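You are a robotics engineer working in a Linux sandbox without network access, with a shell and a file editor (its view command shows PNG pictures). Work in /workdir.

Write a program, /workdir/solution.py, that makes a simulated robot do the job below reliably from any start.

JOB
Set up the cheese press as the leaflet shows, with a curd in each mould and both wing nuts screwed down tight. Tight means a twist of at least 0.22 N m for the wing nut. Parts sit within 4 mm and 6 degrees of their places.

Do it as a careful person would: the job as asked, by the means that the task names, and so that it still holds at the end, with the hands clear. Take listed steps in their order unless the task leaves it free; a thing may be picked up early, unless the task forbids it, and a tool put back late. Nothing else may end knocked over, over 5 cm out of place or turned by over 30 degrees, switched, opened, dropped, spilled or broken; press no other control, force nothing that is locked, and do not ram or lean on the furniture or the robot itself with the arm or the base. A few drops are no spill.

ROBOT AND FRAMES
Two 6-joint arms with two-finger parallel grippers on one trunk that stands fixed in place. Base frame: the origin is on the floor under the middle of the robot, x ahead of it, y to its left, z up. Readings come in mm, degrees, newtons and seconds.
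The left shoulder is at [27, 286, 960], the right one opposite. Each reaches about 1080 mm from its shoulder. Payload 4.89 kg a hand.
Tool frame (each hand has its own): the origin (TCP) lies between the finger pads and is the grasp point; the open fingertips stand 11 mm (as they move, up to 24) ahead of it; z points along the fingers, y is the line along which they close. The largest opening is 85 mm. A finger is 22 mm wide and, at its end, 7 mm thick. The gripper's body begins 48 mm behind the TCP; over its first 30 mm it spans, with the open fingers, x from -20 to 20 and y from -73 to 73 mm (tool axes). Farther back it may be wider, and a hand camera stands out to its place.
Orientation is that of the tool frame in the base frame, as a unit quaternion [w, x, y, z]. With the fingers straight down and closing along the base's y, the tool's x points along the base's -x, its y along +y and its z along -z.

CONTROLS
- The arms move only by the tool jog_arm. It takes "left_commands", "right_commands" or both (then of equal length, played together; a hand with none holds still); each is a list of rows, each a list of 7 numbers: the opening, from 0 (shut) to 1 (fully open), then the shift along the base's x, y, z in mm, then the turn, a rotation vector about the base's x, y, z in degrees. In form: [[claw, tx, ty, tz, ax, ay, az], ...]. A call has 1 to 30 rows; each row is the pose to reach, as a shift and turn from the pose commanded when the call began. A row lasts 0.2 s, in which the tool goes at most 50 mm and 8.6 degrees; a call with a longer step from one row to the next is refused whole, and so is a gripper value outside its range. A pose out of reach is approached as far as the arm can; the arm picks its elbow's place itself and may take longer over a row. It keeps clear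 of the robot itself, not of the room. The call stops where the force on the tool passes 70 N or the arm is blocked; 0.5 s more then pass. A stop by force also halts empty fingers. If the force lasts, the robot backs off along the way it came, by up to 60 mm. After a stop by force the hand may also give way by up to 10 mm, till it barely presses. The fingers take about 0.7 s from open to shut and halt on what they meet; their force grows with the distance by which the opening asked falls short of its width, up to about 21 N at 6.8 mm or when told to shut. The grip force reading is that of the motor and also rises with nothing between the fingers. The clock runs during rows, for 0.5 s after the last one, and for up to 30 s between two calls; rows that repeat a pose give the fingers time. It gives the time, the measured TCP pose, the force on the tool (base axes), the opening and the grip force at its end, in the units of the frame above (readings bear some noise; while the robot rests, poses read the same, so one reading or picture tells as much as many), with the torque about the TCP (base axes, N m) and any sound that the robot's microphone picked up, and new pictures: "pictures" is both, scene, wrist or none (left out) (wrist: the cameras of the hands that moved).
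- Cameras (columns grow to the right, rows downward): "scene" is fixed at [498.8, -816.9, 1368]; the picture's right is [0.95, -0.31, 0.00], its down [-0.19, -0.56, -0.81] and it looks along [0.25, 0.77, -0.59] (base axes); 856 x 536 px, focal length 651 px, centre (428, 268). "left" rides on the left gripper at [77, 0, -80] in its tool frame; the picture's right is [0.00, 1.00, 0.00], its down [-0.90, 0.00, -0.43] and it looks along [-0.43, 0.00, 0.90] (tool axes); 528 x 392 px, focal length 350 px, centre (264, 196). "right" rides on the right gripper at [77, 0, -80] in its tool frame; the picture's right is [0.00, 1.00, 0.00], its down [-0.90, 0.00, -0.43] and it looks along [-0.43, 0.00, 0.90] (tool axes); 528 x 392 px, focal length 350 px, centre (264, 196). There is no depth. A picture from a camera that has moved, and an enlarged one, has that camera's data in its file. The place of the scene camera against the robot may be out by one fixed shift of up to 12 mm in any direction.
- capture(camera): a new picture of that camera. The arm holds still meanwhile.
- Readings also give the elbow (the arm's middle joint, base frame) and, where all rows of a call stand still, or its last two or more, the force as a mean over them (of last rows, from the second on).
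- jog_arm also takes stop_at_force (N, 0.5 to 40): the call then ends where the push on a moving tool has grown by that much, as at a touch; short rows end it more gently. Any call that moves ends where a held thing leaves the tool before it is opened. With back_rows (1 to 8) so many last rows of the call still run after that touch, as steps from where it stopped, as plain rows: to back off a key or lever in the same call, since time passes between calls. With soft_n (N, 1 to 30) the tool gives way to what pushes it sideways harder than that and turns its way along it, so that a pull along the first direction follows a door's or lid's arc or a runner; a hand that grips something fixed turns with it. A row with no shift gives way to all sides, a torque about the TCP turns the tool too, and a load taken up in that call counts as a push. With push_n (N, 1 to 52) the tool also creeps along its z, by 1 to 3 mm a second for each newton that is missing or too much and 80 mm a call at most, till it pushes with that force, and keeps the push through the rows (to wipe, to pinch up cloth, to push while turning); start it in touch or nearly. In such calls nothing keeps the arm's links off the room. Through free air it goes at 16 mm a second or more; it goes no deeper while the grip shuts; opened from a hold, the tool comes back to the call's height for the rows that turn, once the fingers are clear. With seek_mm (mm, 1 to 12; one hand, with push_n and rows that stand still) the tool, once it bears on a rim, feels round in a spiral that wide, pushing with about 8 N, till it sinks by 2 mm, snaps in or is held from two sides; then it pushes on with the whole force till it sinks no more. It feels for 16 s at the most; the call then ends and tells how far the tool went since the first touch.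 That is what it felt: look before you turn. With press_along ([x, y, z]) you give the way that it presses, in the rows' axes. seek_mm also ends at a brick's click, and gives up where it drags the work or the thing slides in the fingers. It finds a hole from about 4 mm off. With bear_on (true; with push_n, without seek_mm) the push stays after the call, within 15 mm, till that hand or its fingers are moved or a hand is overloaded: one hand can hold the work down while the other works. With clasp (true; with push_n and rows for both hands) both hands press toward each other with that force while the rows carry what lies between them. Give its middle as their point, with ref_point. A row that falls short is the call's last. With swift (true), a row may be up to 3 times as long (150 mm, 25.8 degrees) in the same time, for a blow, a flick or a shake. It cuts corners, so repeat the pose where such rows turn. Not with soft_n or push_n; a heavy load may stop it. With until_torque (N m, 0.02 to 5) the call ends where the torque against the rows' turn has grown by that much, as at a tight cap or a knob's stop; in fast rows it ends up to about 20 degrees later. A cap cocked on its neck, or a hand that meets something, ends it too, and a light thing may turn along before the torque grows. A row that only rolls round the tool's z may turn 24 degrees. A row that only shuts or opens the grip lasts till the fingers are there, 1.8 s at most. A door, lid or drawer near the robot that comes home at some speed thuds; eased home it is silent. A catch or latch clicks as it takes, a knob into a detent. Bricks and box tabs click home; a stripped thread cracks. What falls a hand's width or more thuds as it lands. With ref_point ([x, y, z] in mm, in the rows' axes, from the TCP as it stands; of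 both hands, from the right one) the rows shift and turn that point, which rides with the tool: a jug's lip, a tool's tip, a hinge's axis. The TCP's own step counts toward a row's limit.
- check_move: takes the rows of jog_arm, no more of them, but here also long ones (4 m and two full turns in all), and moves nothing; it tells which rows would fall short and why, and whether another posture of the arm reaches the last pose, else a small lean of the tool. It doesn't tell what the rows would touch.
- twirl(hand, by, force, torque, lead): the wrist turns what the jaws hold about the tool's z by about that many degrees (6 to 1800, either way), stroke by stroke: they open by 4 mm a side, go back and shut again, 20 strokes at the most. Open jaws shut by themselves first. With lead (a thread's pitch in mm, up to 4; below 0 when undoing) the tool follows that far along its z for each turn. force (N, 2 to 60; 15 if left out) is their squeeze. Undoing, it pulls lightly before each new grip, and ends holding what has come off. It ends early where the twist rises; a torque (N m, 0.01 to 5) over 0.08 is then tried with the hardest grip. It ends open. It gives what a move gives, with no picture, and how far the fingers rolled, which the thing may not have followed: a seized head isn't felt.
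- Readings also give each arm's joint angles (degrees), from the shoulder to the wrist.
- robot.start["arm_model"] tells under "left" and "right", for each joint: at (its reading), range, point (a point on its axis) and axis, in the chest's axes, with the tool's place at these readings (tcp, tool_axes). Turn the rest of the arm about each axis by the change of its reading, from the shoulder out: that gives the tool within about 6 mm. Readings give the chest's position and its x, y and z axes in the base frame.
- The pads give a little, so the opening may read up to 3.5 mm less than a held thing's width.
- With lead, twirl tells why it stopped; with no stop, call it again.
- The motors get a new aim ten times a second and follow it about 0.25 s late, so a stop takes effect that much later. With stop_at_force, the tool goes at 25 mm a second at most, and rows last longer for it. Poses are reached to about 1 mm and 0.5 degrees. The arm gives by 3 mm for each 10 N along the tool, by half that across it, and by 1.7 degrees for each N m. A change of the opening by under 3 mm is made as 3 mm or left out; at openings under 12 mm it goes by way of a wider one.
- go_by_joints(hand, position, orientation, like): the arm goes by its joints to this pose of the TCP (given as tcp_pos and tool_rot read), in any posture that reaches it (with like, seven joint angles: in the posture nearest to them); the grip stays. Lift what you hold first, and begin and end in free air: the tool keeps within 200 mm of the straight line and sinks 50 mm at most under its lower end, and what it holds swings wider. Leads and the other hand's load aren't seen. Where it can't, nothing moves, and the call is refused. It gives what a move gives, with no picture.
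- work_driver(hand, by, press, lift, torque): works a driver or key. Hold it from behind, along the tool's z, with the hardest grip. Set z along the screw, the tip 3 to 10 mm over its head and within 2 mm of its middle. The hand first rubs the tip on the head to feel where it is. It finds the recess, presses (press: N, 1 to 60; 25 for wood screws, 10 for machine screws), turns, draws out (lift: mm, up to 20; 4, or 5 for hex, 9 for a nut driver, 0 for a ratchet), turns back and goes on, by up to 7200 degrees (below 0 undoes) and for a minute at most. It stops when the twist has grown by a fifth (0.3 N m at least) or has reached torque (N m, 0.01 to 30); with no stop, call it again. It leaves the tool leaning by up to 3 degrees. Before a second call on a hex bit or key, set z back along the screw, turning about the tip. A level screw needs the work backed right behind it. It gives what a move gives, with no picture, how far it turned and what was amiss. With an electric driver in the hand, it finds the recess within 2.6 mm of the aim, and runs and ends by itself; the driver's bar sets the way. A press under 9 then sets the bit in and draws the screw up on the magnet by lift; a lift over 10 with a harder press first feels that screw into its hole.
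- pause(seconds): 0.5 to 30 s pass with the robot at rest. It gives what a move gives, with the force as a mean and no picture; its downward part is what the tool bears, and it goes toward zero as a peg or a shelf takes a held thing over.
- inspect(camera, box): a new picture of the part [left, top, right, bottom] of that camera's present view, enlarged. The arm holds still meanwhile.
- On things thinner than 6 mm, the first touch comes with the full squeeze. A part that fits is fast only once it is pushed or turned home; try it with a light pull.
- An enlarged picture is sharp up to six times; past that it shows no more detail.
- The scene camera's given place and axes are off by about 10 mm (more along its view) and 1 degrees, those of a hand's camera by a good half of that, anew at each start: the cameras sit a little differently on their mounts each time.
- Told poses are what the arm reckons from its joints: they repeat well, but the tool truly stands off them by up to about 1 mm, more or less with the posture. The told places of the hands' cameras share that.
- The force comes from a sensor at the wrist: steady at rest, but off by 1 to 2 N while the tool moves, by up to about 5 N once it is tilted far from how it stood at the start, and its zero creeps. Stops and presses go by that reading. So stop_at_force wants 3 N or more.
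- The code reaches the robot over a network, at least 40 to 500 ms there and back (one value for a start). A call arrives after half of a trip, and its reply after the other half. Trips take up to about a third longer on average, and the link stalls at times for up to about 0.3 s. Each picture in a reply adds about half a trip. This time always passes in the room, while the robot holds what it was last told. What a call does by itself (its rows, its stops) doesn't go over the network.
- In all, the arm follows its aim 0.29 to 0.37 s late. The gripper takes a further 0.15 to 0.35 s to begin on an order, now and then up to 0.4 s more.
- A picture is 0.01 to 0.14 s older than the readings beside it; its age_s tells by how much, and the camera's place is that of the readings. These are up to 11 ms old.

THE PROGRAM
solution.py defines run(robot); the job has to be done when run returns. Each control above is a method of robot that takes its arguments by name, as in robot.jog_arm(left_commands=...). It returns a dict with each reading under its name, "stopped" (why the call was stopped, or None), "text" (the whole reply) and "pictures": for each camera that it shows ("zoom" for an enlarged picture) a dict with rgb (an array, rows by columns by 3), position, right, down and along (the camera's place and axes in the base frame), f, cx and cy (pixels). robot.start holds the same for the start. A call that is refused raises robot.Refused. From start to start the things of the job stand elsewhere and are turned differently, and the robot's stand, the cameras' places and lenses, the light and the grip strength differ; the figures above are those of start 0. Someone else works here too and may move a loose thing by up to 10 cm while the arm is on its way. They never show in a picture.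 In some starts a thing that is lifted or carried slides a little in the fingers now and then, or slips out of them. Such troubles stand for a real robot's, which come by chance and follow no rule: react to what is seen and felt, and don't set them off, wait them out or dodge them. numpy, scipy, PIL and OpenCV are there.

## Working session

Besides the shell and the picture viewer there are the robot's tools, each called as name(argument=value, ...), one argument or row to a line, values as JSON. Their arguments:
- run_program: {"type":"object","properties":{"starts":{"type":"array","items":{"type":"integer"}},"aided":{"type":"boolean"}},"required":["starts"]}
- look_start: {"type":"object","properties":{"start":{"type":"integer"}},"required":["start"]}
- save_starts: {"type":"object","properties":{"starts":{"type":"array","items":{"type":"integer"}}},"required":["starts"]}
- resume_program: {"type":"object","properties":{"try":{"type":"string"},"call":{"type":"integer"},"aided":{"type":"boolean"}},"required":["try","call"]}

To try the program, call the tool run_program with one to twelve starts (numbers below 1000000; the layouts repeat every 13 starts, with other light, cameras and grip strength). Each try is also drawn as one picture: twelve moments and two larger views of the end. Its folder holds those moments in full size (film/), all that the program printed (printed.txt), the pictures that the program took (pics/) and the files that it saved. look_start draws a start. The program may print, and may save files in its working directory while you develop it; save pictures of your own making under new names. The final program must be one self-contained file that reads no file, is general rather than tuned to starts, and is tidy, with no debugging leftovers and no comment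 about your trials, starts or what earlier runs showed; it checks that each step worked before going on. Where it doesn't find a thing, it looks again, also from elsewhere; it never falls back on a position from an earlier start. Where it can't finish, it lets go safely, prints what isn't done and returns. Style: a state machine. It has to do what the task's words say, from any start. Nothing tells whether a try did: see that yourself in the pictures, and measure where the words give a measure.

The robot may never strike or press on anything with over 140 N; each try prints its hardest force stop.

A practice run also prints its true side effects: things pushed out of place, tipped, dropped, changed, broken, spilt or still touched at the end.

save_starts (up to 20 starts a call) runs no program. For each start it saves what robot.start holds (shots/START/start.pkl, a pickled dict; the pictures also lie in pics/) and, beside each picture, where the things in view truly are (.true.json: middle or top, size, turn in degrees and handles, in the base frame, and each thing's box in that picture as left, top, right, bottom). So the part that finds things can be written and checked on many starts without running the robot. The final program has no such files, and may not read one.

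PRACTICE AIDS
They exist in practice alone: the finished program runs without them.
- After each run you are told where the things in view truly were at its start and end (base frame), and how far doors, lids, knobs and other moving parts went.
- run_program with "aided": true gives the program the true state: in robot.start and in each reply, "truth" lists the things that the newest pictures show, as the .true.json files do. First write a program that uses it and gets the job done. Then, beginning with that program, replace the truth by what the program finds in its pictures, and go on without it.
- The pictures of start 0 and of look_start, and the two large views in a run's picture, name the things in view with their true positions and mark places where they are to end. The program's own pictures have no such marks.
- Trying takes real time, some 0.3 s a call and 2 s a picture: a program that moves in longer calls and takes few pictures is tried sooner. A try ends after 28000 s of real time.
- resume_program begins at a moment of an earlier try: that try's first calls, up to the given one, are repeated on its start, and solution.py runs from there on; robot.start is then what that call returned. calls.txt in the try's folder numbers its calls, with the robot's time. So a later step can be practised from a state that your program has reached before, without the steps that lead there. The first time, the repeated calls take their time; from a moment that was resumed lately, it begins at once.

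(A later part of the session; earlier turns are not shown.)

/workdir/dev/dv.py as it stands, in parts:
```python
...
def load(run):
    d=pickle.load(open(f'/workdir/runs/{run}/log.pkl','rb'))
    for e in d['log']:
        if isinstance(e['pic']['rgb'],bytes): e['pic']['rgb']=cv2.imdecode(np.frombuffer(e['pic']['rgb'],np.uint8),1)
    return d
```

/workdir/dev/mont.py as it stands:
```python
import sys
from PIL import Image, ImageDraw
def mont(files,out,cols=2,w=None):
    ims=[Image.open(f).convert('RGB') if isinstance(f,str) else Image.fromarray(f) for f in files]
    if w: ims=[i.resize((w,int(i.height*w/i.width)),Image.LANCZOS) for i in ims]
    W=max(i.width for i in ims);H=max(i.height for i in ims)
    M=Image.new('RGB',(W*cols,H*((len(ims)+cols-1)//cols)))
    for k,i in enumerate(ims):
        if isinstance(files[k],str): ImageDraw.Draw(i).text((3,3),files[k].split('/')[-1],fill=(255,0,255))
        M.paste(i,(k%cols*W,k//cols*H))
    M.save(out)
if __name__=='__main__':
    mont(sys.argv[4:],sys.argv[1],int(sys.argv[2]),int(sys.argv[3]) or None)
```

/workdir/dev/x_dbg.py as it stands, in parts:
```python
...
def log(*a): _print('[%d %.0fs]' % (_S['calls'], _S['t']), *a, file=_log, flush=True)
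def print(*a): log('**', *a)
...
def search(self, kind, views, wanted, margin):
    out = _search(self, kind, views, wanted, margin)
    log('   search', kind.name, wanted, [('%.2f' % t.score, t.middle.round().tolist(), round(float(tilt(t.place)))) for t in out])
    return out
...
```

```bash
cd /workdir; python3 dev/mont.py /tmp/m.png 3 520 runs/022_start3/ov/00{3,4,5}.jpg runs/022_start9/ov/00{3,4,5}.jpg; sed -n 1,12p runs/022_start3/log.txt | cut -c1-200; grep -v "^\[[0-9 ]*s\]    " runs/022_start3/calls.txt | sed -n 38,50p | cut -c1-200
```

```text
[0 0s] SURVEY  
[34 50s]    search base 1 [('0.64', [836.0, 59.0, 839.0], 0)]
[34 50s]    search red bar 1 [('0.80', [944.0, -216.0, 757.0], 0)]
[34 50s]    search wooden bar 1 [('0.82', [865.0, -215.0, 758.0], 0)]
[34 50s]    search pan 1 [('0.77', [950.0, 260.0, 750.0], 0)]
[34 50s]    search mould 2 [('0.86', [738.0, 397.0, 771.0], 0), ('0.67', [635.0, 304.0, 756.0], 91)]
[34 50s]    search curd 2 [('0.73', [770.0, 205.0, 766.0], 0), ('0.69', [845.0, 219.0, 766.0], 0)]
[34 50s]    search wing nut 2 [('0.68', [726.0, -175.0, 752.0], 91), ('0.65', [718.0, -109.0, 752.0], 90)]
[34 50s]    search spring 2 [('0.76', [757.0, -273.0, 757.0], 0), ('0.68', [606.0, 481.0, 739.0], 93)]
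[34 50s]    search follower 2 [('0.76', [811.0, 425.0, 755.0], 26), ('0.67', [1008.0, 408.0, 757.0], 30)]
[34 50s] LOCATE base [836.1  59.5 838.9]
[36 82s]    fit#1 base 0.86/0.88 moved [0.1 0.1 0.8] 0.1 tilt 0.1 z 0.8 ERR [ 0.2 -0.4  0.7] tilt 0
38 85.2 s inspect
39 89.0 s jog_arm
40 90.5 s jog_arm
41 92.1 s jog_arm
42 92.2 s inspect
43 96.5 s jog_arm
44 96.5 s inspect
45 98.0 s jog_arm
46 99.3 s jog_arm
47 102.9 s jog_arm
48 104.2 s jog_arm
49 105.7 s jog_arm
50 108.5 s jog_arm
```

View /tmp/m.png

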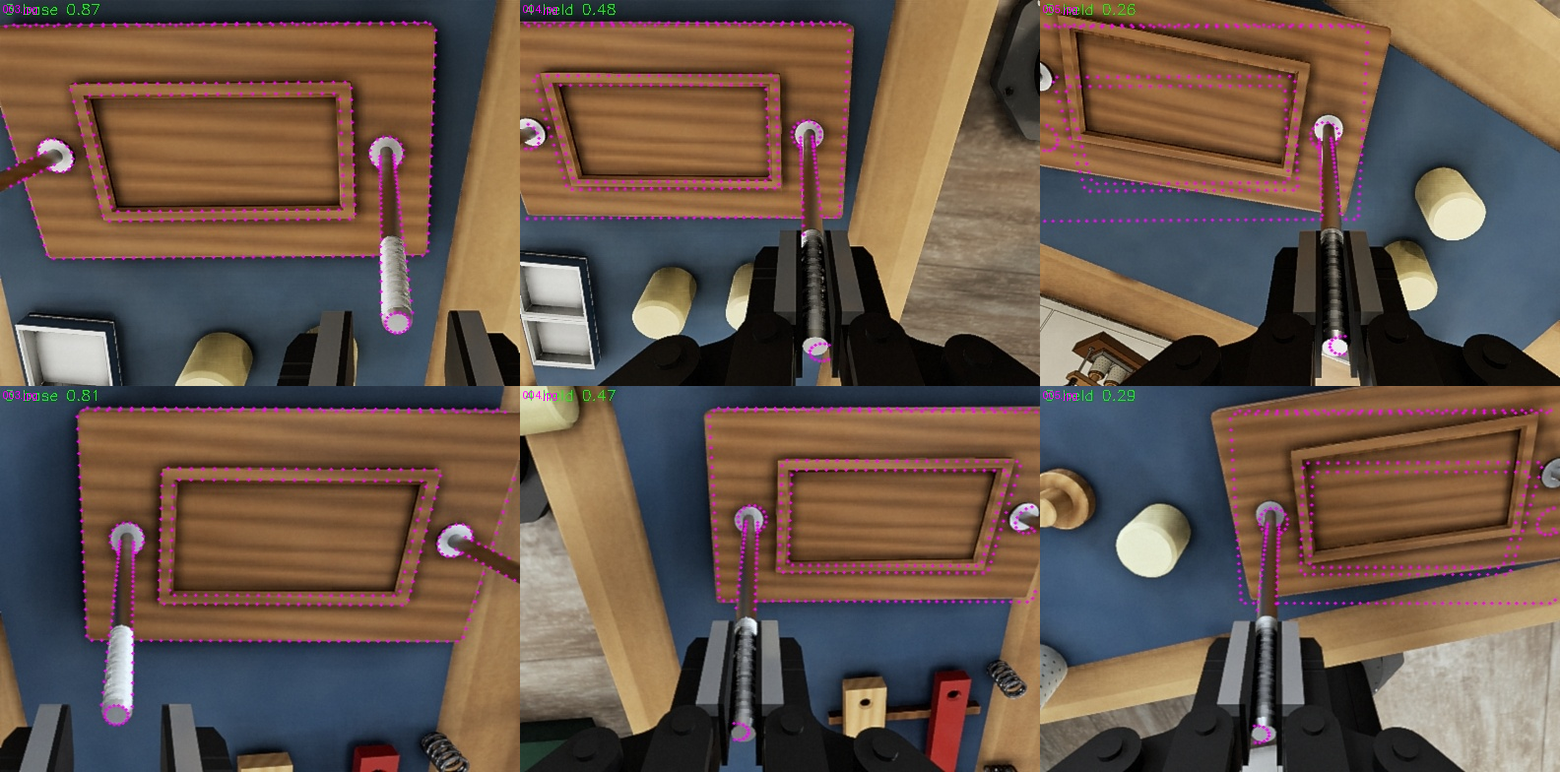

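```bash
cd /workdir; ls runs/022_start9 runs/022_start11 | head -40; cat runs/022_start9/printed.txt | tail; ls runs; python3 - <<'E'
import json,glob
for s in range(13):
    f=glob.glob(f'shots/{s}/pics/*scene*.true.json')
    d=json.load(open(f[0]))
    d=d if isinstance(d,list) else d.get('things',d)
    print(s,[(t['name'],[round(x) for x in t['centre']],t.get('turn')) for t in d if 'base' in t['name'] or 'board' in t['name']])
E
```

```text
runs/022_start11:
calls.txt
film
film.png
log.txt
ov
pics
printed.txt
solution.py
st

runs/022_start9:
calls.txt
film
film.png
log.txt
ov
pics
printed.txt
solution.py
st
placed 0 tight 0 troubles 5 reviews 4 handlings 3 real 1063
002_start0
003_start7
004_start7
005_start1
005_start2
005_start3
005_start4
006_start0
006_start10
006_start11
006_start12
006_start5
006_start6
006_start7
006_start8
006_start9
007_start8
008_start7
009_start7
010_start0
011_start0
012_start0
012_start6
013_start0
014_start0
015_start0
016_start0
017_start0
018_start0
019_start0
020_start0
021_start0
022_start1
022_start10
022_start11
022_start12
022_start2
022_start3
022_start4
022_start5
022_start6
022_start7
022_start8
022_start9
0 [('cheese press base', [823, -83, 839], None), ('blue work board', [798, -98, 740], None)]
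1 [('cheese press base', [867, -133, 839], None)]
2 [('cheese press base', [777, 43, 839], None), ('blue work board', [797, 45, 740], None)]
3 [('cheese press base', [836, 60, 839], None)]
4 [('cheese press base', [847, 2, 839], None), ('blue work board', [845, -10, 740], None)]
5 [('cheese press base', [731, -3, 839], None), ('blue work board', [795, -10, 740], None)]
6 [('cheese press base', [807, -90, 839], None)]
7 [('cheese press base', [850, -13, 839], None), ('blue work board', [850, -13, 740], None)]
8 [('cheese press base', [821, -1, 839], None), ('blue work board', [794, -17, 740], None)]
9 [('cheese press base', [824, -40, 839], None)]
10 [('cheese press base', [827, 36, 839], None)]
11 [('cheese press base', [792, -68, 839], None), ('blue work board', [792, -68, 740], None)]
12 [('cheese press base', [812, -106, 839], None)]
```

```bash
cd /workdir/runs; for s in 2 4; do echo == $s; awk '/LOCATE wing nut/{f=1} f' 022_start$s/log.txt | grep -v "roll \|search" | head -75 | cut -c1-170; done
```

```text
== 2
[244 488s] LOCATE wing nut [ 755.  -212.6  751.5]
[248 496s]    fit#94 wing nut 0.70/0.73 moved [-0.   3.2 -0.2] 20.0 tilt 87.2 z 8.3 ERR [-1.   0.5  0.3] tilt 90
[248 496s] TAKE wing nut [ 755.  -209.5  751.3]
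[248 496s]    grasp right lean 0 cost 1.3 [ 749.  -208.4  766.1] 40.0 54.0 wing tips release lean 63 [ 671.8 -167.8  769.3]
[250 499s]    fit#95 wing nut 0.78/0.82 moved [-0.2 -0.2 -0. ] 0.5 tilt 87.7 z 8.3 ERR [-1.3  0.3  0.3] tilt 90
[250 499s]    fit#96 wing nut 0.73/0.75 moved [ 0.2 -0.2 -0.5] 1.6 tilt 88.1 z 7.9 ERR [-0.9  0.3 -0.2] tilt 90
[251 503s]    feel left None [-0.5  0.4  0. ]
[252 505s]    feel left 1.6 [-0.7  0.3  0.3]
[254 508s]    stop: stopped in row 1 (right hand): the held thing left the tool; the commanded pose is now the [0.8, 0.6, 2.0] w 0.0 
[254 508s]    fingers 0 0.0 N 29.9 Tz 0.00 [0.8 0.6 2. ]
[254 508s] ** The fingers did not get the wing nut.
[255 510s]    fingers 54 54.0 N 0.0 Tz -0.01 [ 0.1  0.7 -0.8]
[256 511s] LOCATE wing nut [ 755.1 -209.7  750.8]
[260 518s]    fit#97 wing nut 0.25/0.31 moved [13.2 -6.3 -0.4] 72.5 tilt 85.3 z 7.0 ERR [-9.7  2.1 -3.6] tilt 0
[260 518s] ** The wing nut is not where it was.
[260 518s] REVIEW wing nut [ 755.1 -209.7  750.8]
[292 571s]    fit#98 base 0.66/0.67 moved [ 1.  -0.7 -0.4] 0.2 tilt 0.0 z 0.6 ERR [-0.3 -0.3  1.1] tilt 0
[292 571s]    fit#99 base 0.67/0.67 moved [0.  0.1 0.1] 0.0 tilt 0.0 z 0.2 ERR [-0.3 -0.2  0.7] tilt 0
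[292 571s] LOCATE wing nut [ 777.2 -217.7  753.6]
[294 582s]    fit#100 wing nut 0.64/0.74 moved [ 0.5 -0.2 -0. ] 0.3 tilt 0.0 z -0.8 ERR [-0.3  0.2 -0.4] tilt 0
[294 582s] TAKE wing nut [ 777.7 -217.8  753.6]
[294 582s]    grasp right lean 0 cost 0.1 [ 777.7 -217.8  772.1] 42.0 56.0 0 release lean 0 [710.6 113.3 955. ]
[297 591s]    fit#101 wing nut 0.70/0.79 moved [-0.4  0.1 -0. ] 0.9 tilt 0.0 z -0.8 ERR [-0.7  0.3 -0.4] tilt 0
[297 591s]    fit#102 wing nut 0.66/0.73 moved [-0.3  0.1 -0. ] 0.8 tilt 0.0 z -0.8 ERR [-0.6  0.3 -0.4] tilt 0
[298 594s]    feel left None [0.4 0.  0.1]
[299 596s]    fingers 0 41.6 N 40.4 Tz 0.00 [0.3 0.1 0.3]
[300 598s] CARRY wing nut [ 777.4 -217.7  753.6]
[301 598s]    held#103 wing nut 0.83 [ 0.1 -0.1  0.3] [-0.3  0.1 -0.4] | 0.80 [-1.2  0.1  2.3] [-0.4 -0.9 -0.4] ERR [-1.2  0.5 -1.2] tilt 0
[303 606s] FIT_IN wing nut [ 776.8 -217.5  777.8]
[304 606s]    fit#104 base 0.73/0.79 moved [-1.6 -0.1 -0. ] 0.1 tilt 0.0 z 0.2 ERR [-2.  -0.3  0.7] tilt 0
[305 606s]    held#105 wing nut 0.87 [ 0.1 -0.1  0.4] [-0.5 -1.8 -0.4] | 0.63 [-2.2  0.   2.1] [ 0.5 11.2  0.1] ERR [-1.1  0.2 -1.4] tilt 0
[305 606s]    post#106 0.92 42 [ 0.3  0.6 -0.1] [0.2 0.5]
[307 611s]    feel left None [0.2 0.2 0.5]
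[308 612s]    fingers 56 55.9 N 0.0 Tz -0.01 [0.2 0.2 1. ]
[309 614s] CHECK_FITTED wing nut [709.5 113.8 936.6]
[310 614s]    fit#107 wing nut 0.62/0.74 moved [ 0.2  1.1 -0.1] 0.1 tilt 0.1 z 182.0 ERR [-1.3  1.9  1.4] tilt 0
[310 614s] LOCATE wing nut [ 672.1 -280.3  751.2]
[314 620s]    fit#108 wing nut 0.70/0.74 moved [-0.8 -0.9 -0.4] 1.8 tilt 91.9 z 8.6 ERR [-1.7 -0.2 -0.3] tilt 90
[314 620s] TAKE wing nut [ 671.3 -281.2  750.7]
[314 620s]    grasp right lean 0 cost 6.1 [ 669.9 -275.3  766.1] 40.0 54.0 wing tips release lean 60 [ 672.8 -283.1  770.5]
[316 624s]    fit#109 wing nut 0.75/0.79 moved [ 0.3  0.1 -0.1] 2.8 tilt 89.2 z 7.9 ERR [-1.4 -0.1 -0.4] tilt 90
[316 624s]    fit#110 wing nut 0.68/0.72 moved [ 0.3 -0.1 -0.4] 2.3 tilt 89.7 z 7.8 ERR [-1.4 -0.3 -0.6] tilt 90
[317 628s]    feel left None [-0.1  0.1  0.2]
[318 630s]    feel left 1.6 [-0.1  1.1  0.9]
[320 633s]    fingers 0 40.8 N 39.7 Tz -0.01 [-0.3  0.6  0.8]
[320 633s] STAND_UP wing nut [ 671.6 -281.3  750.4]
[322 640s]    fingers 54 53.7 N 0.0 Tz -0.14 [1.3 1.5 0.4]
[323 641s] CHECK_SET_DOWN wing nut [ 675.2 -282.   754.4]
[325 644s]    fit#111 wing nut 0.66/0.76 moved [-0.  -0.4 -0. ] 0.3 tilt 0.0 z -0.0 ERR [-0.8  1.5  0.4] tilt 0
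[325 644s] LOCATE wing nut [ 675.2 -282.5  754.4]
[327 646s]    fit#112 wing nut 0.67/0.77 moved [-0.4  0.1 -0. ] 0.1 tilt 0.0 z -0.0 ERR [-1.2  1.6  0.4] tilt 0
[327 646s] TAKE wing nut [ 674.8 -282.4  754.4]
[327 646s]    grasp right lean 0 cost 0.0 [ 674.8 -282.4  772.8] 42.0 56.0 0 release lean 0 [796.8 -44.  955.1]
[329 651s]    fit#113 wing nut 0.75/0.79 moved [ 0.1 -1.1 -0.1] 0.3 tilt 0.0 z -0.1 ERR [-1.1  0.5  0.3] tilt 0
[329 651s]    fit#114 wing nut 0.62/0.68 moved [ 0.2 -0.9 -0.3] 1.3 tilt 0.0 z -0.3 ERR [-1.1  0.7  0.1] tilt 0
[330 655s]    feel left None [0.2 0.5 0.6]
[331 657s]    fingers 0 42.1 N 39.5 Tz 0.00 [-0.2  0.3  2.6]
[332 659s] CARRY wing nut [ 674.9 -283.3  754.1]
[333 659s]    held#115 wing nut 0.87 [-0.   0.1 -0.3] [-0.  -1.6  0.1] | 0.65 [-3.   0.   2.8] [-1.2  8.5  1.1] ERR [-1.4  0.6 -0.1] tilt 0
[334 665s] FIT_IN wing nut [ 674.6 -283.4  777.9]
[335 665s]    fit#116 base 0.75/0.77 moved [ 0.9  0.3 -0. ] 0.0 tilt 0.0 z 0.2 ERR [-1.1 -0.   0.7] tilt 0
[336 665s]    held#117 wing nut 0.89 [-0.1  0.  -0.5] [-0.1  0.3  0.2] | 0.81 [-2.1  0.2  2.4] [-0.2  2.1 -0.1] ERR [-1.2 -0.  -0.3] tilt 1
[336 665s]    post#118 0.97 42 [-0.1 -0.1 -0. ] [0.4 0.2]
[338 670s]    feel left 2.0 [-0.6  0.6  0.8]
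[339 671s]    fingers 56 56.4 N 0.2 Tz 0.00 [-0.6  0.4  0.5]
[340 673s] CHECK_FITTED wing nut [797.5 -43.8 936.6]
[341 673s]    fit#119 wing nut 0.58/0.81 moved [-0.2 -0.7 -0.1] 0.5 tilt 0.1 z 182.1 ERR [-1.7 -0.5  1.5] tilt 0
[341 673s] HOLD_BASE  
[341 673s]    pressing (array([688.7,   9.7, 821.6]), array([ 0.8, -0. , -0.6]), array([-0.6, -0. , -0.8])) 0.3 s
[344 680s]    fit#120 base 0.53/0.61 moved [ 2.3 -0.7  0. ] 0.8 tilt 0.1 z 0.2 ERR [1.2 0.3 0.7] tilt 0
[346 684s]    feel left None [0.1 2.1 1.9]
[346 684s] ** Trouble: the fingers do not meet the base
[346 684s] RECOVER  
[347 685s]    fingers 0 0.0 N 31.8 Tz -0.29 [0.2 2.4 1.7]
[348 687s] REVIEW  
== 4
[386 774s] LOCATE wing nut [ 777.9 -187.6  751.5]
[390 784s]    fit#157 wing nut 0.78/0.82 moved [ 0.1 -0.1 -0.1] 0.6 tilt 89.3 z 9.3 ERR [-1.   0.3  0.4] tilt 90
[390 784s] TAKE wing nut [ 778.  -187.7  751.4]
[390 784s]    grasp right lean 0 cost 1.1 [ 784.3 -191.9  765.6] 40.1 54.1 wing tips release lean 57 [ 766.7 -218.6  771.1]
[392 787s]    fit#158 wing nut 0.73/0.80 moved [ 0.9 -0.3  0.3] 1.2 tilt 88.4 z 9.4 ERR [-0.1  0.   0.7] tilt 90
[392 787s]    fit#159 wing nut 0.71/0.76 moved [ 0.2  0.1 -0.6] 0.3 tilt 89.1 z 8.6 ERR [-0.8  0.4 -0.2] tilt 90
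[393 791s]    feel left None [ 0.3 -0.1  0.2]
[394 793s]    feel left 2.7 [0.5 0.1 0.6]
[396 797s]    fingers 0 0.0 N 33.0 Tz -0.01 [ 0.3 -0.8  2.4]
[396 797s] ** The fingers did not get the wing nut.
[397 799s]    fingers 54 54.5 N 0.1 Tz 0.02 [ 0.3 -0.3 -0.1]
[398 800s] LOCATE wing nut [ 778.2 -187.6  750.8]
[402 807s]    fit#160 wing nut 0.30/0.37 moved [-12.2  13.2  -1.2] 48.9 tilt 90.9 z 7.8 ERR [ 5.1 -4.4 -4.5] tilt 0
[402 807s] ** The wing nut is not where it was.
[402 807s] REVIEW wing nut [ 778.2 -187.6  750.8]
[434 863s]    fit#161 base 0.69/0.69 moved [ 0.1 -0.4  0.4] 0.0 tilt 5.7 z 0.8 ERR [-0.8 -0.4  0.3] tilt 0
[434 863s] LOCATE wing nut [ 759.7 -170.1  754. ]
[436 874s]    fit#162 wing nut 0.71/0.82 moved [-0.   0.1 -0. ] 0.6 tilt 0.0 z 0.1 ERR [-1.3 -0.  -0. ] tilt 0
[436 874s] TAKE wing nut [ 759.7 -170.   754. ]
[436 874s] ** Trouble: no way to take the wing nut
[436 874s] RECOVER wing nut [ 759.7 -170.   754. ]
[437 875s]    fingers 85 85.3 N 0.0 Tz 0.01 [ 0.4 -0.1  0.1]
[438 877s] REVIEW wing nut [ 759.7 -170.   754. ]
[470 933s]    fit#163 base 0.40/0.40 moved [ 2.  -0.1 -0.2] 0.1 tilt 16.9 z 0.6 ERR [ 3.1 -0.8 -3.6] tilt 0
[470 933s]    fit#164 base 0.30/0.32 moved [-10.7  10.    0.1] 0.7 tilt 23.6 z 0.1 ERR [-7.2  9.  -8.1] tilt 0
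[470 933s] LOCATE wing nut [ 727.6 -278.7  751.3]
[474 948s]    fit#165 wing nut 0.84/0.86 moved [ 0.1 -0.3 -0.7] 1.0 tilt 88.8 z 8.4 ERR [-0.3 -0.1 -0.4] tilt 90
[474 948s] TAKE wing nut [ 727.7 -279.1  750.6]
[474 948s]    grasp right lean 0 cost 3.8 [ 722.1 -281.5  765.6] 40.0 54.0 wing tips release lean 65 [ 730.5 -282.9  768.6]
[476 951s]    fit#166 wing nut 0.79/0.84 moved [ 0.2 -0.2  0.4] 1.0 tilt 88.2 z 8.6 ERR [-0.  -0.2 -0. ] tilt 90
[476 951s]    fit#167 wing nut 0.80/0.82 moved [ 0.1 -0.1  0.3] 0.6 tilt 89.4 z 8.7 ERR [-0.2 -0.2 -0.2] tilt 90
[477 955s]    feel left None [-0.1  0.6  0.1]
[478 957s]    feel left 2.6 [-0.1  0.1  0.8]
[480 960s]    fingers 0 4.1 N 36.7 Tz -0.03 [ 0.2 -0.6  2.8]
[480 960s] ** The fingers did not get the wing nut.
[481 962s]    fingers 54 54.5 N 0.0 Tz -0.02 [-0.1  0.8  0.2]
[482 964s] LOCATE wing nut [ 727.8 -279.2  750.8]
[486 970s]    fit#168 wing nut 0.18/0.26 moved [12.   4.9  0.2] 79.4 tilt 91.5 z 9.4 ERR [-12.2  -4.3  -2.9] tilt 0
[486 970s] ** The wing nut is not where it was.
[486 970s] REVIEW wing nut [ 727.8 -279.2  750.8]
[518 1029s]    fit#169 base 0.05/0.10 moved [11.8 10.3 -0. ] 4.1 tilt 55.3 z 0.6 ERR [ 58.    4.3 -41.2] tilt 0
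[518 1029s] REVIEW  
[550 1094s]    fit#170 base 0.00/0.00 moved [0. 0. 0.] 0.0 tilt 0.0 z 0.6 ERR [681809.7 116258.2 114418.8] tilt 0
[550 1094s] GIVE UP
[550 1094s] FINISH  
[551 1106s] ** Not done: a wing nut is not fitted; a wing nut is not fitted; a wing nut is not tight; a wing nut is not tight.
```

```bash
cd /workdir/runs; for s in 3 5 6 7 8 10 11 12; do echo == $s; awk '/LOCATE wing nut/{f=1} /HOLD_BASE/{f=0} f' 022_start$s/log.txt | grep "grasp\|\*\*\|fingers 0\|LOCATE\|stop:\|fit#.* base.*tilt [1-9]" | cut -c1-150 | sed 's/wing nut/N/; s/  */ /g'; done
```

```text
== 3
[340 691s] LOCATE N [ 721.4 -108.4 750.9]
[344 698s] grasp right lean 1 cost 3.9 [ 730.3 -104.9 768. ] 24.0 38.0 1 release lean 20 [ 728.5 -287.2 770.1]
[348 707s] fingers 0 23.8 N 23.8 Tz 0.01 [-0.1 0.4 0. ]
[357 723s] LOCATE N [ 728.1 -172.3 751.2]
[361 728s] grasp right lean 0 cost 1.2 [ 723. -168.9 765.5] 39.9 53.9 wing tips release lean 58 [ 736.9 -200.1 769.8]
[367 741s] fingers 0 41.0 N 23.2 Tz 0.01 [0.1 0.6 0. ]
[372 753s] LOCATE N [ 736. -199.9 753.8]
[374 755s] grasp right lean 0 cost 0.0 [ 736.3 -200.1 772.2] 42.0 56.0 0 release lean 0 [757.6 84. 953.9]
[378 767s] fingers 0 41.7 N 23.6 Tz 0.00 [0.2 0.3 0.5]
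[389 784s] LOCATE N [ 727.1 -280.9 752.1]
[393 792s] grasp right lean 10 cost 4.0 [ 731.3 -280.7 767.1] 40.0 54.0 wing tips release lean 48 [ 716.7 -285. 768.6]
[399 804s] stop: stopped in row 1 (right hand): the held thing left the tool; the commanded pose is now the [0.4, 0.3, 2.6] w 0.0 
[399 804s] fingers 0 0.0 N 13.8 Tz 0.02 [0.4 0.3 2.6]
[399 804s] ** The fingers did not get the N.
[401 807s] LOCATE N [ 727. -281.1 751.2]
[405 813s] ** The N is not where it was.
[437 867s] LOCATE N [ 709.9 -351.8 739.7]
[441 882s] grasp right lean 0 cost 1.1 [ 709.9 -345.8 753.5] 40.0 54.0 wing tips release lean 58 [ 719.7 -302.7 769.8]
[447 895s] fingers 0 41.0 N 23.6 Tz 0.01 [-0.3 1.1 0.4]
[452 906s] LOCATE N [ 720.3 -303.4 753.8]
[454 908s] grasp right lean 0 cost 0.0 [ 720.3 -303. 772.2] 42.0 56.0 0 release lean 0 [818.1 -84.5 954. ]
[458 919s] fingers 0 41.7 N 24.1 Tz 0.02 [-0.4 0.6 2.8]
== 5
[373 895s] LOCATE N [ 745.7 -227.6 750.8]
[377 904s] grasp right lean 0 cost 1.0 [ 741.1 -231.9 765.3] 40.0 54.0 wing tips release lean 58 [ 684.9 -238.4 769.2]
[383 918s] fingers 0 40.5 N 21.3 Tz -0.03 [-0.1 -0.3 0.1]
[384 922s] stop: stopped in row 16 (right hand): the held thing left the tool; the commanded pose is now th [-1.2, -0.3, -0.8] w 0.0 
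[384 922s] ** Trouble: the right hand did not arrive (stopped in row 16 (right hand): the held thing left the tool; the commanded pose is now the meas
[419 999s] ** Not done: a N is not fitted; a wing nut is not fitted; a wing nut is not tight; a wing nut is not tight.
== 6
[341 766s] LOCATE N [ 787. -401.3 750.1]
[345 774s] grasp right lean 0 cost 1.2 [ 789.6 -406.7 765.3] 40.1 54.1 wing tips release lean 58 [ 734.7 -402.5 769.7]
[351 790s] fingers 0 40.3 N 34.6 Tz -0.02 [-0.1 0.7 0.9]
[357 808s] LOCATE N [ 733.9 -401.8 753.6]
[359 810s] grasp right lean 0 cost 0.0 [ 733.8 -402. 772.1] 42.0 56.0 0 release lean 0 [754.9 -10. 954. ]
[363 818s] fingers 0 41.6 N 35.1 Tz 0.00 [ 0.2 0.8 -0.4]
[424 933s] LOCATE N [1003.1 -287.7 747.9]
[428 947s] ** Trouble: no way to take the N
[463 1022s] ** Not done: a N is not fitted; a wing nut is not tight; a wing nut is not tight.
== 7
[296 644s] LOCATE N [ 726.9 -199. 750.3]
[300 652s] grasp right lean 0 cost 3.2 [ 732.5 -196.7 765.2] 40.1 54.1 wing tips release lean 58 [ 725.7 -191.5 769.8]
[307 670s] fingers 0 0.0 N 28.6 Tz -0.01 [ 0.1 -1.3 3.5]
[307 670s] ** The fingers did not get the N.
[309 674s] LOCATE N [ 727. -199.7 750.4]
[313 680s] ** The N is not where it was.
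[345 734s] LOCATE N [ 720.4 -306.8 750.4]
[349 752s] grasp right lean 0 cost 3.2 [ 714.6 -305. 765.2] 40.1 54.1 wing tips release lean 66 [ 734.7 -314.6 767.9]
[355 765s] stop: stopped in row 1 (right hand): the held thing left the tool; the commanded pose is now the [-0.2, -1.4, 3.0] w 0.0 
[355 765s] fingers 0 0.0 N 26.0 Tz -0.01 [-0.2 -1.4 3. ]
[355 765s] ** The fingers did not get the N.
[357 769s] LOCATE N [ 720.4 -306.9 750.3]
[361 776s] ** The N is not where it was.
[393 833s] LOCATE N [ 743.5 -323.9 753.1]
[395 844s] grasp right lean 10 cost 0.6 [ 745.5 -323.5 771.3] 42.0 56.0 0 release lean 10 [ 872.5 -108.1 953.6]
[399 854s] fingers 0 41.6 N 35.4 Tz 0.00 [-0.6 -0.3 1.4]
[434 914s] LOCATE N [ 693.3 -213.4 751.5]
[437 928s] grasp right lean 0 cost 0.1 [ 685.1 -213.9 769.9] 42.0 56.0 0 release lean 0 [782.3 45.7 954.1]
[439 932s] ** The N is not where it was.
[535 1117s] fit#131 base 0.73/0.74 moved [-0. 0.1 0.2] 0.0 tilt 2.5 z 0.2 ERR [-0.5 0.6 -0.3] tilt 0
[535 1117s] fit#132 base 0.69/0.70 moved [0.1 0.1 0.1] 0.0 tilt 3.5 z 0.3 ERR [-0.3 0.7 -0.3] tilt 0
[536 1129s] ** Not done: a N is not fitted; a wing nut is not tight; a wing nut is not tight.
== 8
[350 755s] LOCATE N [ 670.3 -275. 750.4]
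[354 763s] grasp right lean 0 cost 1.0 [ 664.3 -276. 764.8] 40.1 54.1 wing tips release lean 57 [ 667.2 -268.4 768.9]
[360 776s] fingers 0 0.0 N 16.9 Tz 0.03 [-0.5 -0.1 3.9]
[360 776s] ** The fingers did not get the N.
[363 782s] ** Not done: a N is not fitted; a wing nut is not fitted; a wing nut is not tight; a wing nut is not tight.
== 10
[377 803s] LOCATE N [ 724.6 -206.3 750.8]
[381 811s] grasp right lean 0 cost 1.1 [ 729.8 -203.1 765.5] 40.1 54.1 wing tips release lean 58 [ 722. -214.6 769.7]
[387 826s] fingers 0 0.0 N 20.5 Tz -0.02 [0.3 0.6 2.9]
[387 826s] ** The fingers did not get the N.
[391 838s] ** Not done: a N is not fitted; a wing nut is not fitted; a wing nut is not tight; a wing nut is not tight.
== 11
[222 450s] LOCATE N [ 958.1 -294.5 738.4]
[226 459s] ** Trouble: no way to take the N
[260 516s] LOCATE N [ 712.7 -350.8 750.4]
[264 533s] grasp right lean 0 cost 1.0 [ 707.6 -353.5 765.2] 40.2 54.2 wing tips release lean 66 [ 694.3 -357. 767.9]
[270 546s] fingers 0 40.7 N 27.3 Tz 0.00 [-0.1 -0.5 0. ]
[275 560s] LOCATE N [ 694.7 -354.1 753.5]
[277 561s] grasp right lean 0 cost 0.0 [ 694.8 -354.1 772. ] 42.0 56.0 0 release lean 0 [791. 21.6 953.8]
[281 571s] fingers 0 41.8 N 26.4 Tz 0.00 [ 0.1 -0.3 -0.5]
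[292 590s] LOCATE N [ 958.2 -294.4 738.1]
[296 597s] grasp right lean 1 cost 5.8 [ 968. -297.3 755.4] 24.0 38.0 1 release lean 20 [ 691.3 -305.9 769.8]
[300 605s] fingers 0 23.8 N 26.3 Tz 0.01 [0.2 0.1 0.7]
[309 621s] LOCATE N [ 689.9 -297.8 751.5]
[313 626s] grasp right lean 10 cost 5.7 [ 692.8 -297.7 766.8] 40.0 54.0 wing tips release lean 48 [ 678.2 -304. 767.6]
[319 638s] fingers 0 40.7 N 26.8 Tz 0.02 [ 0.1 -0.2 -0.3]
[324 648s] LOCATE N [ 680. -305.1 753.5]
[326 649s] grasp right lean 0 cost 0.0 [ 679.9 -304.9 771.9] 42.0 56.0 0 release lean 0 [ 792.5 -158.6 953.8]
[330 657s] fingers 0 41.8 N 26.6 Tz 0.01 [ 0.6 -0.2 -0.2]
== 12
[310 643s] LOCATE N [ 809.7 -328.5 751.2]
[314 650s] grasp right lean 0 cost 1.0 [ 809.4 -322.7 765.6] 40.1 54.1 wing tips release lean 58 [ 729. -319.3 770. ]
[320 665s] fingers 0 3.8 N 28.8 Tz 0.01 [-0.9 0.5 1.9]
[320 665s] ** The fingers did not get the N.
[322 668s] LOCATE N [ 809.6 -328.7 750.8]
[326 675s] ** The N is not where it was.
[358 728s] LOCATE N [ 811.9 -355.5 754.9]
[360 740s] ** Trouble: no way to take the N
[394 796s] LOCATE N [ 812. -355.5 755. ]
[396 806s] ** Trouble: no way to take the N
[430 862s] LOCATE N [ 812. -355.4 754.6]
[432 871s] ** Trouble: no way to take the N
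[467 938s] ** Not done: a N is not fitted; a wing nut is not fitted; a wing nut is not tight; a wing nut is not tight.
```

```bash
cd /workdir/runs; echo == 4; awk -F'[[ ]' '$2>=190 && $2<=222' 022_start4/log.txt | cut -c1-170; echo == 1;  awk -F'[[ ]' '$2>=192 && $2<=212' 022_start1/log.txt | cut -c1-170; echo == 5; awk -F'[[ ]' '$2>=258 && $2<=272' 022_start5/log.txt | cut -c1-170
```

```text
== 4
[191 405s]    feel left 3.1 [-0.1  0.4  0.9]
[192 406s]    fingers 50 50.0 N 0.1 Tz 0.00 [0.3 0.4 0. ]
[193 408s] CHECK_FITTED wooden bar [751.2 -39.4 866.9]
[194 408s]    fit#69 wooden bar 0.94/0.96 moved [-0.3 -0.  -0. ] 0.1 tilt 0.1 z 117.9 ERR [-1.1  0.5 -0.1] tilt 0
[194 408s] LOCATE spring [ 805.1 -246.6  757.1]
[196 411s]    fit#70 spring 0.67/0.81 moved [0.2 0.1 0. ] 0.0 tilt 0.0 z 0.7 ERR [-0.7  0.5  0.1] tilt 0
[196 411s] TAKE spring [ 805.3 -246.5  757.1]
[196 411s]    grasp right lean 0 cost 0.0 [ 805.3 -246.5  778.1] 19.4 33.4 0 release lean 0 [755.2  50.5 909.2]
[198 419s]    fit#71 spring 0.78/0.85 moved [ 0.5 -0.3 -0.1] 0.0 tilt 0.0 z 0.7 ERR [-0.2  0.2 -0. ] tilt 0
[198 419s]    fit#72 spring 0.78/0.84 moved [ 0.4 -0.5 -0.4] 0.0 tilt 0.0 z 0.3 ERR [-0.3 -0.1 -0.3] tilt 0
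[199 423s]    feel left None [0.9 0.7 0.2]
[200 424s]    fingers 0 19.6 N 41.0 Tz 0.01 [0.7 0.6 0.3]
[201 426s] CARRY spring [ 805.7 -247.1  756.7]
[202 426s]    held#73 spring 0.72 [-0.   0.1 -0.1] [-0.  -0.8 -0. ] | 0.59 [ 6.2  0.3 -5.4] [ -0.2 -18.1  -0. ] ERR [-0.5 -0.1 -0.1] tilt 0
[204 437s] FIT_IN spring [ 805.5 -247.1  781.9]
[205 437s]    fit#74 base 0.81/0.84 moved [-1.6  0.  -0. ] 0.1 tilt 0.1 z -0.1 ERR [-0.5  0.6 -0.1] tilt 0
[206 437s]    held#75 spring 0.56 [-0.  -0.2 -0.1] [-0.  -0.5 -0. ] SLID 0.78 [ 0.4 -0.  16.1] [ -0.1 -15.1  -0. ] ERR [ 0.4  0.2 -7.6] tilt 0
[206 437s]    post#76 0.90 50 [-0.1 -0.4  0. ] [1.  0.2]
[208 440s]    fit#77 base 0.77/0.78 moved [-0.3  0.4 -0. ] 0.0 tilt 0.1 z -0.1 ERR [-0.8  1.  -0.1] tilt 0
[209 440s]    held#78 spring 0.74 [ 0.   0.1 -0.2] [ 0. -0.  0.] | 0.71 [-11.5   0.1  10.2] [  0.1 -16.2   0. ] ERR [ 1.8 -0.3 -7.5] tilt 15
[209 440s]    post#79 0.89 39 [-0.2 -0.6  0. ] [0.9 0.2]
[211 445s]    feel left 40.0 [1.2 0.5 1. ]
[211 445s] ** The spring stuck 37.0 mm over its seat.
[213 447s]    fit#80 base 0.78/0.80 moved [-0.7  0.1 -0. ] 0.3 tilt 0.1 z -0.1 ERR [-1.6  1.1 -0.1] tilt 0
[214 447s]    held#81 spring 0.74 [ 0.   0.1 -0.3] [-0.1 -0.1 -0. ] | 0.81 [-7.   0.1 -2.4] [  0.  -17.1   0. ] ERR [ 1.5  0.4 -7. ] tilt 14
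[214 447s]    post#82 0.89 23 [-0.2 -0.5  0. ] [0.9 0.3]
[216 449s]    fit#83 base 0.80/0.82 moved [ 0.1 -0.2 -0. ] 0.0 tilt 0.1 z -0.1 ERR [-1.5  0.9 -0.1] tilt 0
[217 449s]    held#84 spring 0.77 [ 0.   0.1 -0.1] [-0.1  0.2 -0. ] | 0.80 [-7.   0.1 -2.4] [ -0. -17.  -0.] ERR [ 1.7  0.4 -7.5] tilt 15
[217 449s]    post#85 0.88 38 [-0.2 -0.3  0. ] [0.9 0.2]
[219 454s]    feel left 38.8 [1.7 0.2 0.2]
[219 454s] ** The spring stuck 35.8 mm over its seat.
[221 457s]    fit#86 base 0.78/0.80 moved [-1.8  1.1 -0. ] 0.8 tilt 0.1 z -0.1 ERR [-1.3  1.  -0.1] tilt 0
[222 457s]    held#87 spring 0.74 [ 0.   0.1 -0.2] [-0.1  0.1 -0. ] | 0.78 [-7.1  0.1 -2.3] [  0.  -16.8   0. ] ERR [ 1.5  0.3 -7.5] tilt 14
[222 457s]    post#88 0.92 18 [-0.1 -0.4  0. ] [0.9 0.3]
== 1
[192 421s] CHECK_FITTED follower [783.2 -48.7 840.3]
[193 421s]    fit#67 follower 0.81/0.83 moved [0.5 0.5 0.2] 0.1 tilt 0.1 z 80.9 ERR [ 0.7  0.8 -0.4] tilt 0
[193 421s] LOCATE wooden bar [ 915.4 -364.6  758. ]
[196 431s]    fit#68 wooden bar 0.92/0.94 moved [-0.4 -0.4  0.2] 0.0 tilt 0.1 z 10.1 ERR [ 0.  -0.1  0.2] tilt 0
[196 431s] TAKE wooden bar [ 915.  -365.1  758.1]
[196 431s]    grasp right lean 0 cost 0.0 [ 915.  -389.1  774.2] 36.0 50.0 0 release lean 0 [783.5 -56.1 882.9]
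[198 435s]    fit#69 wooden bar 0.93/0.96 moved [ 0.3 -0.4  0.3] 0.0 tilt 0.0 z 10.2 ERR [ 0.3 -0.4  0.4] tilt 0
[198 435s]    fit#70 wooden bar 0.90/0.92 moved [ 0.1 -0.1  0. ] 0.0 tilt 0.0 z 10.0 ERR [ 0.1 -0.1  0.1] tilt 0
[199 439s]    feel left None [-0.2  0.5  0.5]
[200 440s]    fingers 0 36.0 N 35.7 Tz 0.00 [0.1 0.9 0.4]
[201 442s] CARRY wooden bar [ 915.1 -365.1  758.1]
[202 442s]    held#71 wooden bar 0.97 [ 0.1 -0.1 -0.2] [-0.   0.4  0.3] | 0.97 [ 0.1 -0.1 -0.3] [-0.   0.4  0.3] ERR [ 0.  -0.2  0.5] tilt 0
[204 451s] FIT_IN wooden bar [ 915.  -365.2  783.5]
[205 451s]    fit#72 base 0.12/0.27 moved [-10.6  -3.6  -0. ] 2.4 tilt 0.0 z 0.6 ERR [-10.5  -2.6  -0.3] tilt 0
[206 451s]    held#73 wooden bar 0.93 [ 0.1 -0.1 -0. ] [-0.   0.4  0.3] | 0.75 [ 2.2 -0.3 -2.6] [-0.1  1.6 -0.2] ERR [-0.2  0.1  0.2] tilt 1
[206 451s]    post#74 0.00 0 [0. 0. 0.] [inf inf]
[206 451s] ** Trouble: the press is not where it was
[206 451s] RECOVER wooden bar [783.8 -79.9 950.2]
[207 453s] SET_ASIDE wooden bar [783.8 -79.9 950.2]
[207 453s] ** Trouble: no place to put the wooden bar
[207 453s] RECOVER wooden bar [783.8 -79.9 950.2]
[208 454s] SET_ASIDE wooden bar [783.8 -79.9 950.2]
[208 454s] ** Trouble: no place to put the wooden bar
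[208 454s] RECOVER wooden bar [783.8 -79.9 950.2]
[209 460s]    feel left 96.0 [0.1 0.8 2.1]
[210 461s]    fingers 50 50.0 N 0.1 Tz 0.01 [ 0.3 -0.2  0.2]
[211 463s] REVIEW wooden bar [784.8 -80.2 867.1]
== 5
[259 630s]    fit#73 wooden bar 0.92/0.94 moved [ 0.  -0.   0.3] 0.0 tilt 0.0 z 9.6 ERR [-0.2  0.3  0.3] tilt 0
[259 630s] TAKE wooden bar [ 814.8 -264.7  758.3]
[259 630s]    grasp right lean 0 cost 0.0 [ 814.8 -288.7  774.4] 36.0 50.0 0 release lean 0 [706.   14.  882.8]
[261 634s]    fit#74 wooden bar 0.93/0.95 moved [ 0.2 -0.1  0.3] 0.0 tilt 0.0 z 9.9 ERR [0.  0.1 0.6] tilt 0
[261 634s]    fit#75 wooden bar 0.92/0.93 moved [ 0.1 -0.1  0.1] 0.0 tilt 0.0 z 9.6 ERR [-0.1  0.2  0.3] tilt 0
[262 638s]    feel left None [-0.4 -0.5  0.1]
[263 640s]    fingers 0 36.1 N 21.7 Tz 0.00 [-0.2 -0.7  0.2]
[264 643s] CARRY wooden bar [ 814.9 -264.8  758.3]
[265 643s]    held#76 wooden bar 0.94 [ 0.1 -0.1 -0.5] [-0.   0.2  0. ] | 0.98 [ 0.4 -0.1 -0.9] [-0.   0.1  0. ] ERR [0.1 0.3 0.5] tilt 0
[267 652s] FIT_IN wooden bar [ 815.1 -264.7  783.5]
[268 652s]    fit#77 base 0.09/0.24 moved [ 0.6 -2.5 -0. ] 5.0 tilt 0.1 z 0.0 ERR [ 0.2 -2.4 -0.3] tilt 0
[269 652s]    held#78 wooden bar 0.94 [ 0.1 -0.  -0.4] [-0.   0.1  0. ] | 0.95 [ 0.5 -0.  -0.8] [-0.  0.  0.] ERR [-0.3 -0.1  0.5] tilt 0
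[269 652s]    post#79 0.00 0 [0. 0. 0.] [inf inf]
[269 652s] ** Trouble: the press is not where it was
[269 652s] RECOVER wooden bar [707.7 -10.1 950.5]
[270 655s] SET_ASIDE wooden bar [707.7 -10.1 950.5]
```

```bash
cd /workdir; python3 dev/mont.py /tmp/m.png 4 400 runs/022_start4/ov/0{73,75,78,81}.jpg runs/022_start1/ov/07{2,3}.jpg runs/022_start5/ov/07{7,8}.jpg
```

```text
(no output)
```

View /tmp/m.png

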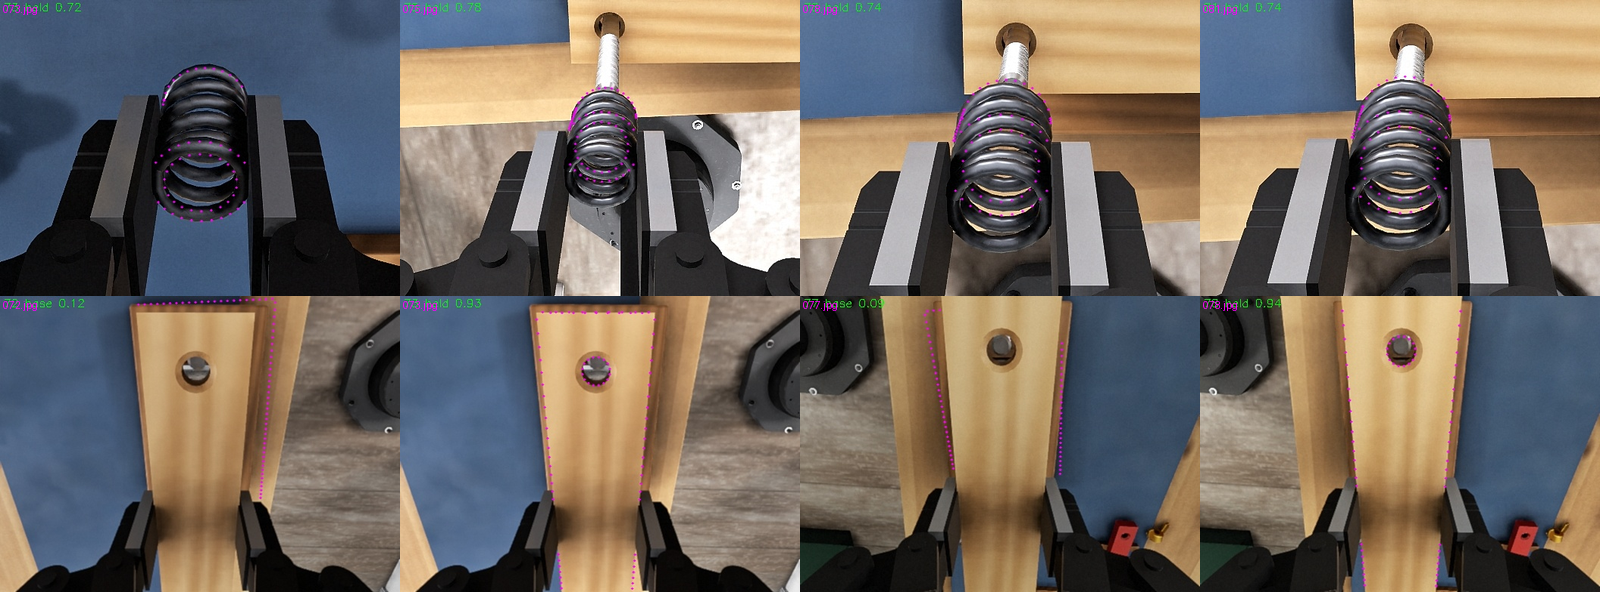

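```bash
cd /workdir/runs; python3 - <<'E'
import re,glob,numpy as np
for s in range(1,13):
    for l in open(f'022_start{s}/log.txt'):
        if 'held#' in l and 'base' not in l:
            m=re.search(r'ERR \[([^\]]*)\]',l)
            e=np.array(m.group(1).split(),float) if m else np.zeros(3)
            if ('SLID' in l or np.abs(e).max()>2.2) and not (s==4 and 'spring' in l): print(s,re.sub(' +',' ',l.strip())[:170])
        if 'left the tool' in l or 'thud' in l: print(s,re.sub(' +',' ',l.strip())[:70], l.strip()[-90:])
E
```

```text
2 [189 380s] held#67 wooden bar 0.83 [-0.1 0.2 0.1] [ 0.1 1.1 -0.1] SLID 0.96 [ 0.1 -0. 2.6] [0.1 2.9 0. ] ERR [ 0. 1. -0.4] tilt 4
2 [239 480s] held#91 red bar 0.77 [-0. 0. 0.4] [ 0. -0.3 -0.1] SLID 0.90 [-0.6 0.1 0.9] [ 0. 0.2 -0.1] ERR [-0.2 0.3 -1.2] tilt 0
2 [254 508s] stop: stopped in row 1 (right hand): the held thing left th t hand): the held thing left the tool; the commanded pose is now the [0.8, 0.6, 2.0] w 0.0
3 [399 804s] stop: stopped in row 1 (right hand): the held thing left th t hand): the held thing left the tool; the commanded pose is now the [0.4, 0.3, 2.6] w 0.0
4 [118 258s] held#35 curd 0.70 [-0.1 -0. -0.6] [-0.1 0.3 0. ] SLID 0.83 [-1.2 0.1 0.4] [-0.1 -0.2 -0. ] ERR [ 0.2 0.5 -0.1] tilt 1
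5 [384 922s] stop: stopped in row 16 (right hand): the held thing left t hand): the held thing left the tool; the commanded pose is now th [-1.2, -0.3, -0.8] w 0.0
5 [384 922s] ** Trouble: the right hand did not arrive (stopped in row 1 16 (right hand): the held thing left the tool; the commanded pose is now the measured one)
7 [236 516s] held#75 wooden bar 0.84 [ 0. -0. -0.6] [0. 0.4 0.1] SLID 0.97 [ 0.8 -0. -1. ] [-0. 0.2 0.1] ERR [0.4 0.2 1. ] tilt 0
7 [355 765s] stop: stopped in row 1 (right hand): the held thing left th hand): the held thing left the tool; the commanded pose is now the [-0.2, -1.4, 3.0] w 0.0
8 [274 608s] held#81 spring 0.53 [0.1 0. 0.7] [ 0.1 -0.1 0. ] SLID 0.68 [ 0.4 -0.2 -3.6] [ 0.1 -0.7 0. ] ERR [-0.4 -1.1 1.6] tilt 0
10 [214 463s] stop: stopped in row 13 (left hand): the held thing left th thing left the tool; the commanded pose is now the [-0.3, 0.5, -0.4] w 0.0 ['heard: thud']
10 [214 463s] ** Trouble: the left hand did not arrive (stopped in row 13  13 (left hand): the held thing left the tool; the commanded pose is now the measured one)
10 [258 561s] stop: stopped in row 17 (left hand): the held thing left th thing left the tool; the commanded pose is now the [-0.7, 0.5, -0.5] w 0.0 ['heard: thud']
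10 [258 561s] ** Trouble: the left hand did not arrive (stopped in row 17  17 (left hand): the held thing left the tool; the commanded pose is now the measured one)
10 [372 795s] held#110 red bar 0.78 [ 0. -0.4 -0.1] [-0.1 1. 0.3] | 0.88 [ 0.8 -0. 6. ] [0. 6.1 0. ] ERR [-0.8 0.3 4.9] tilt 5
```

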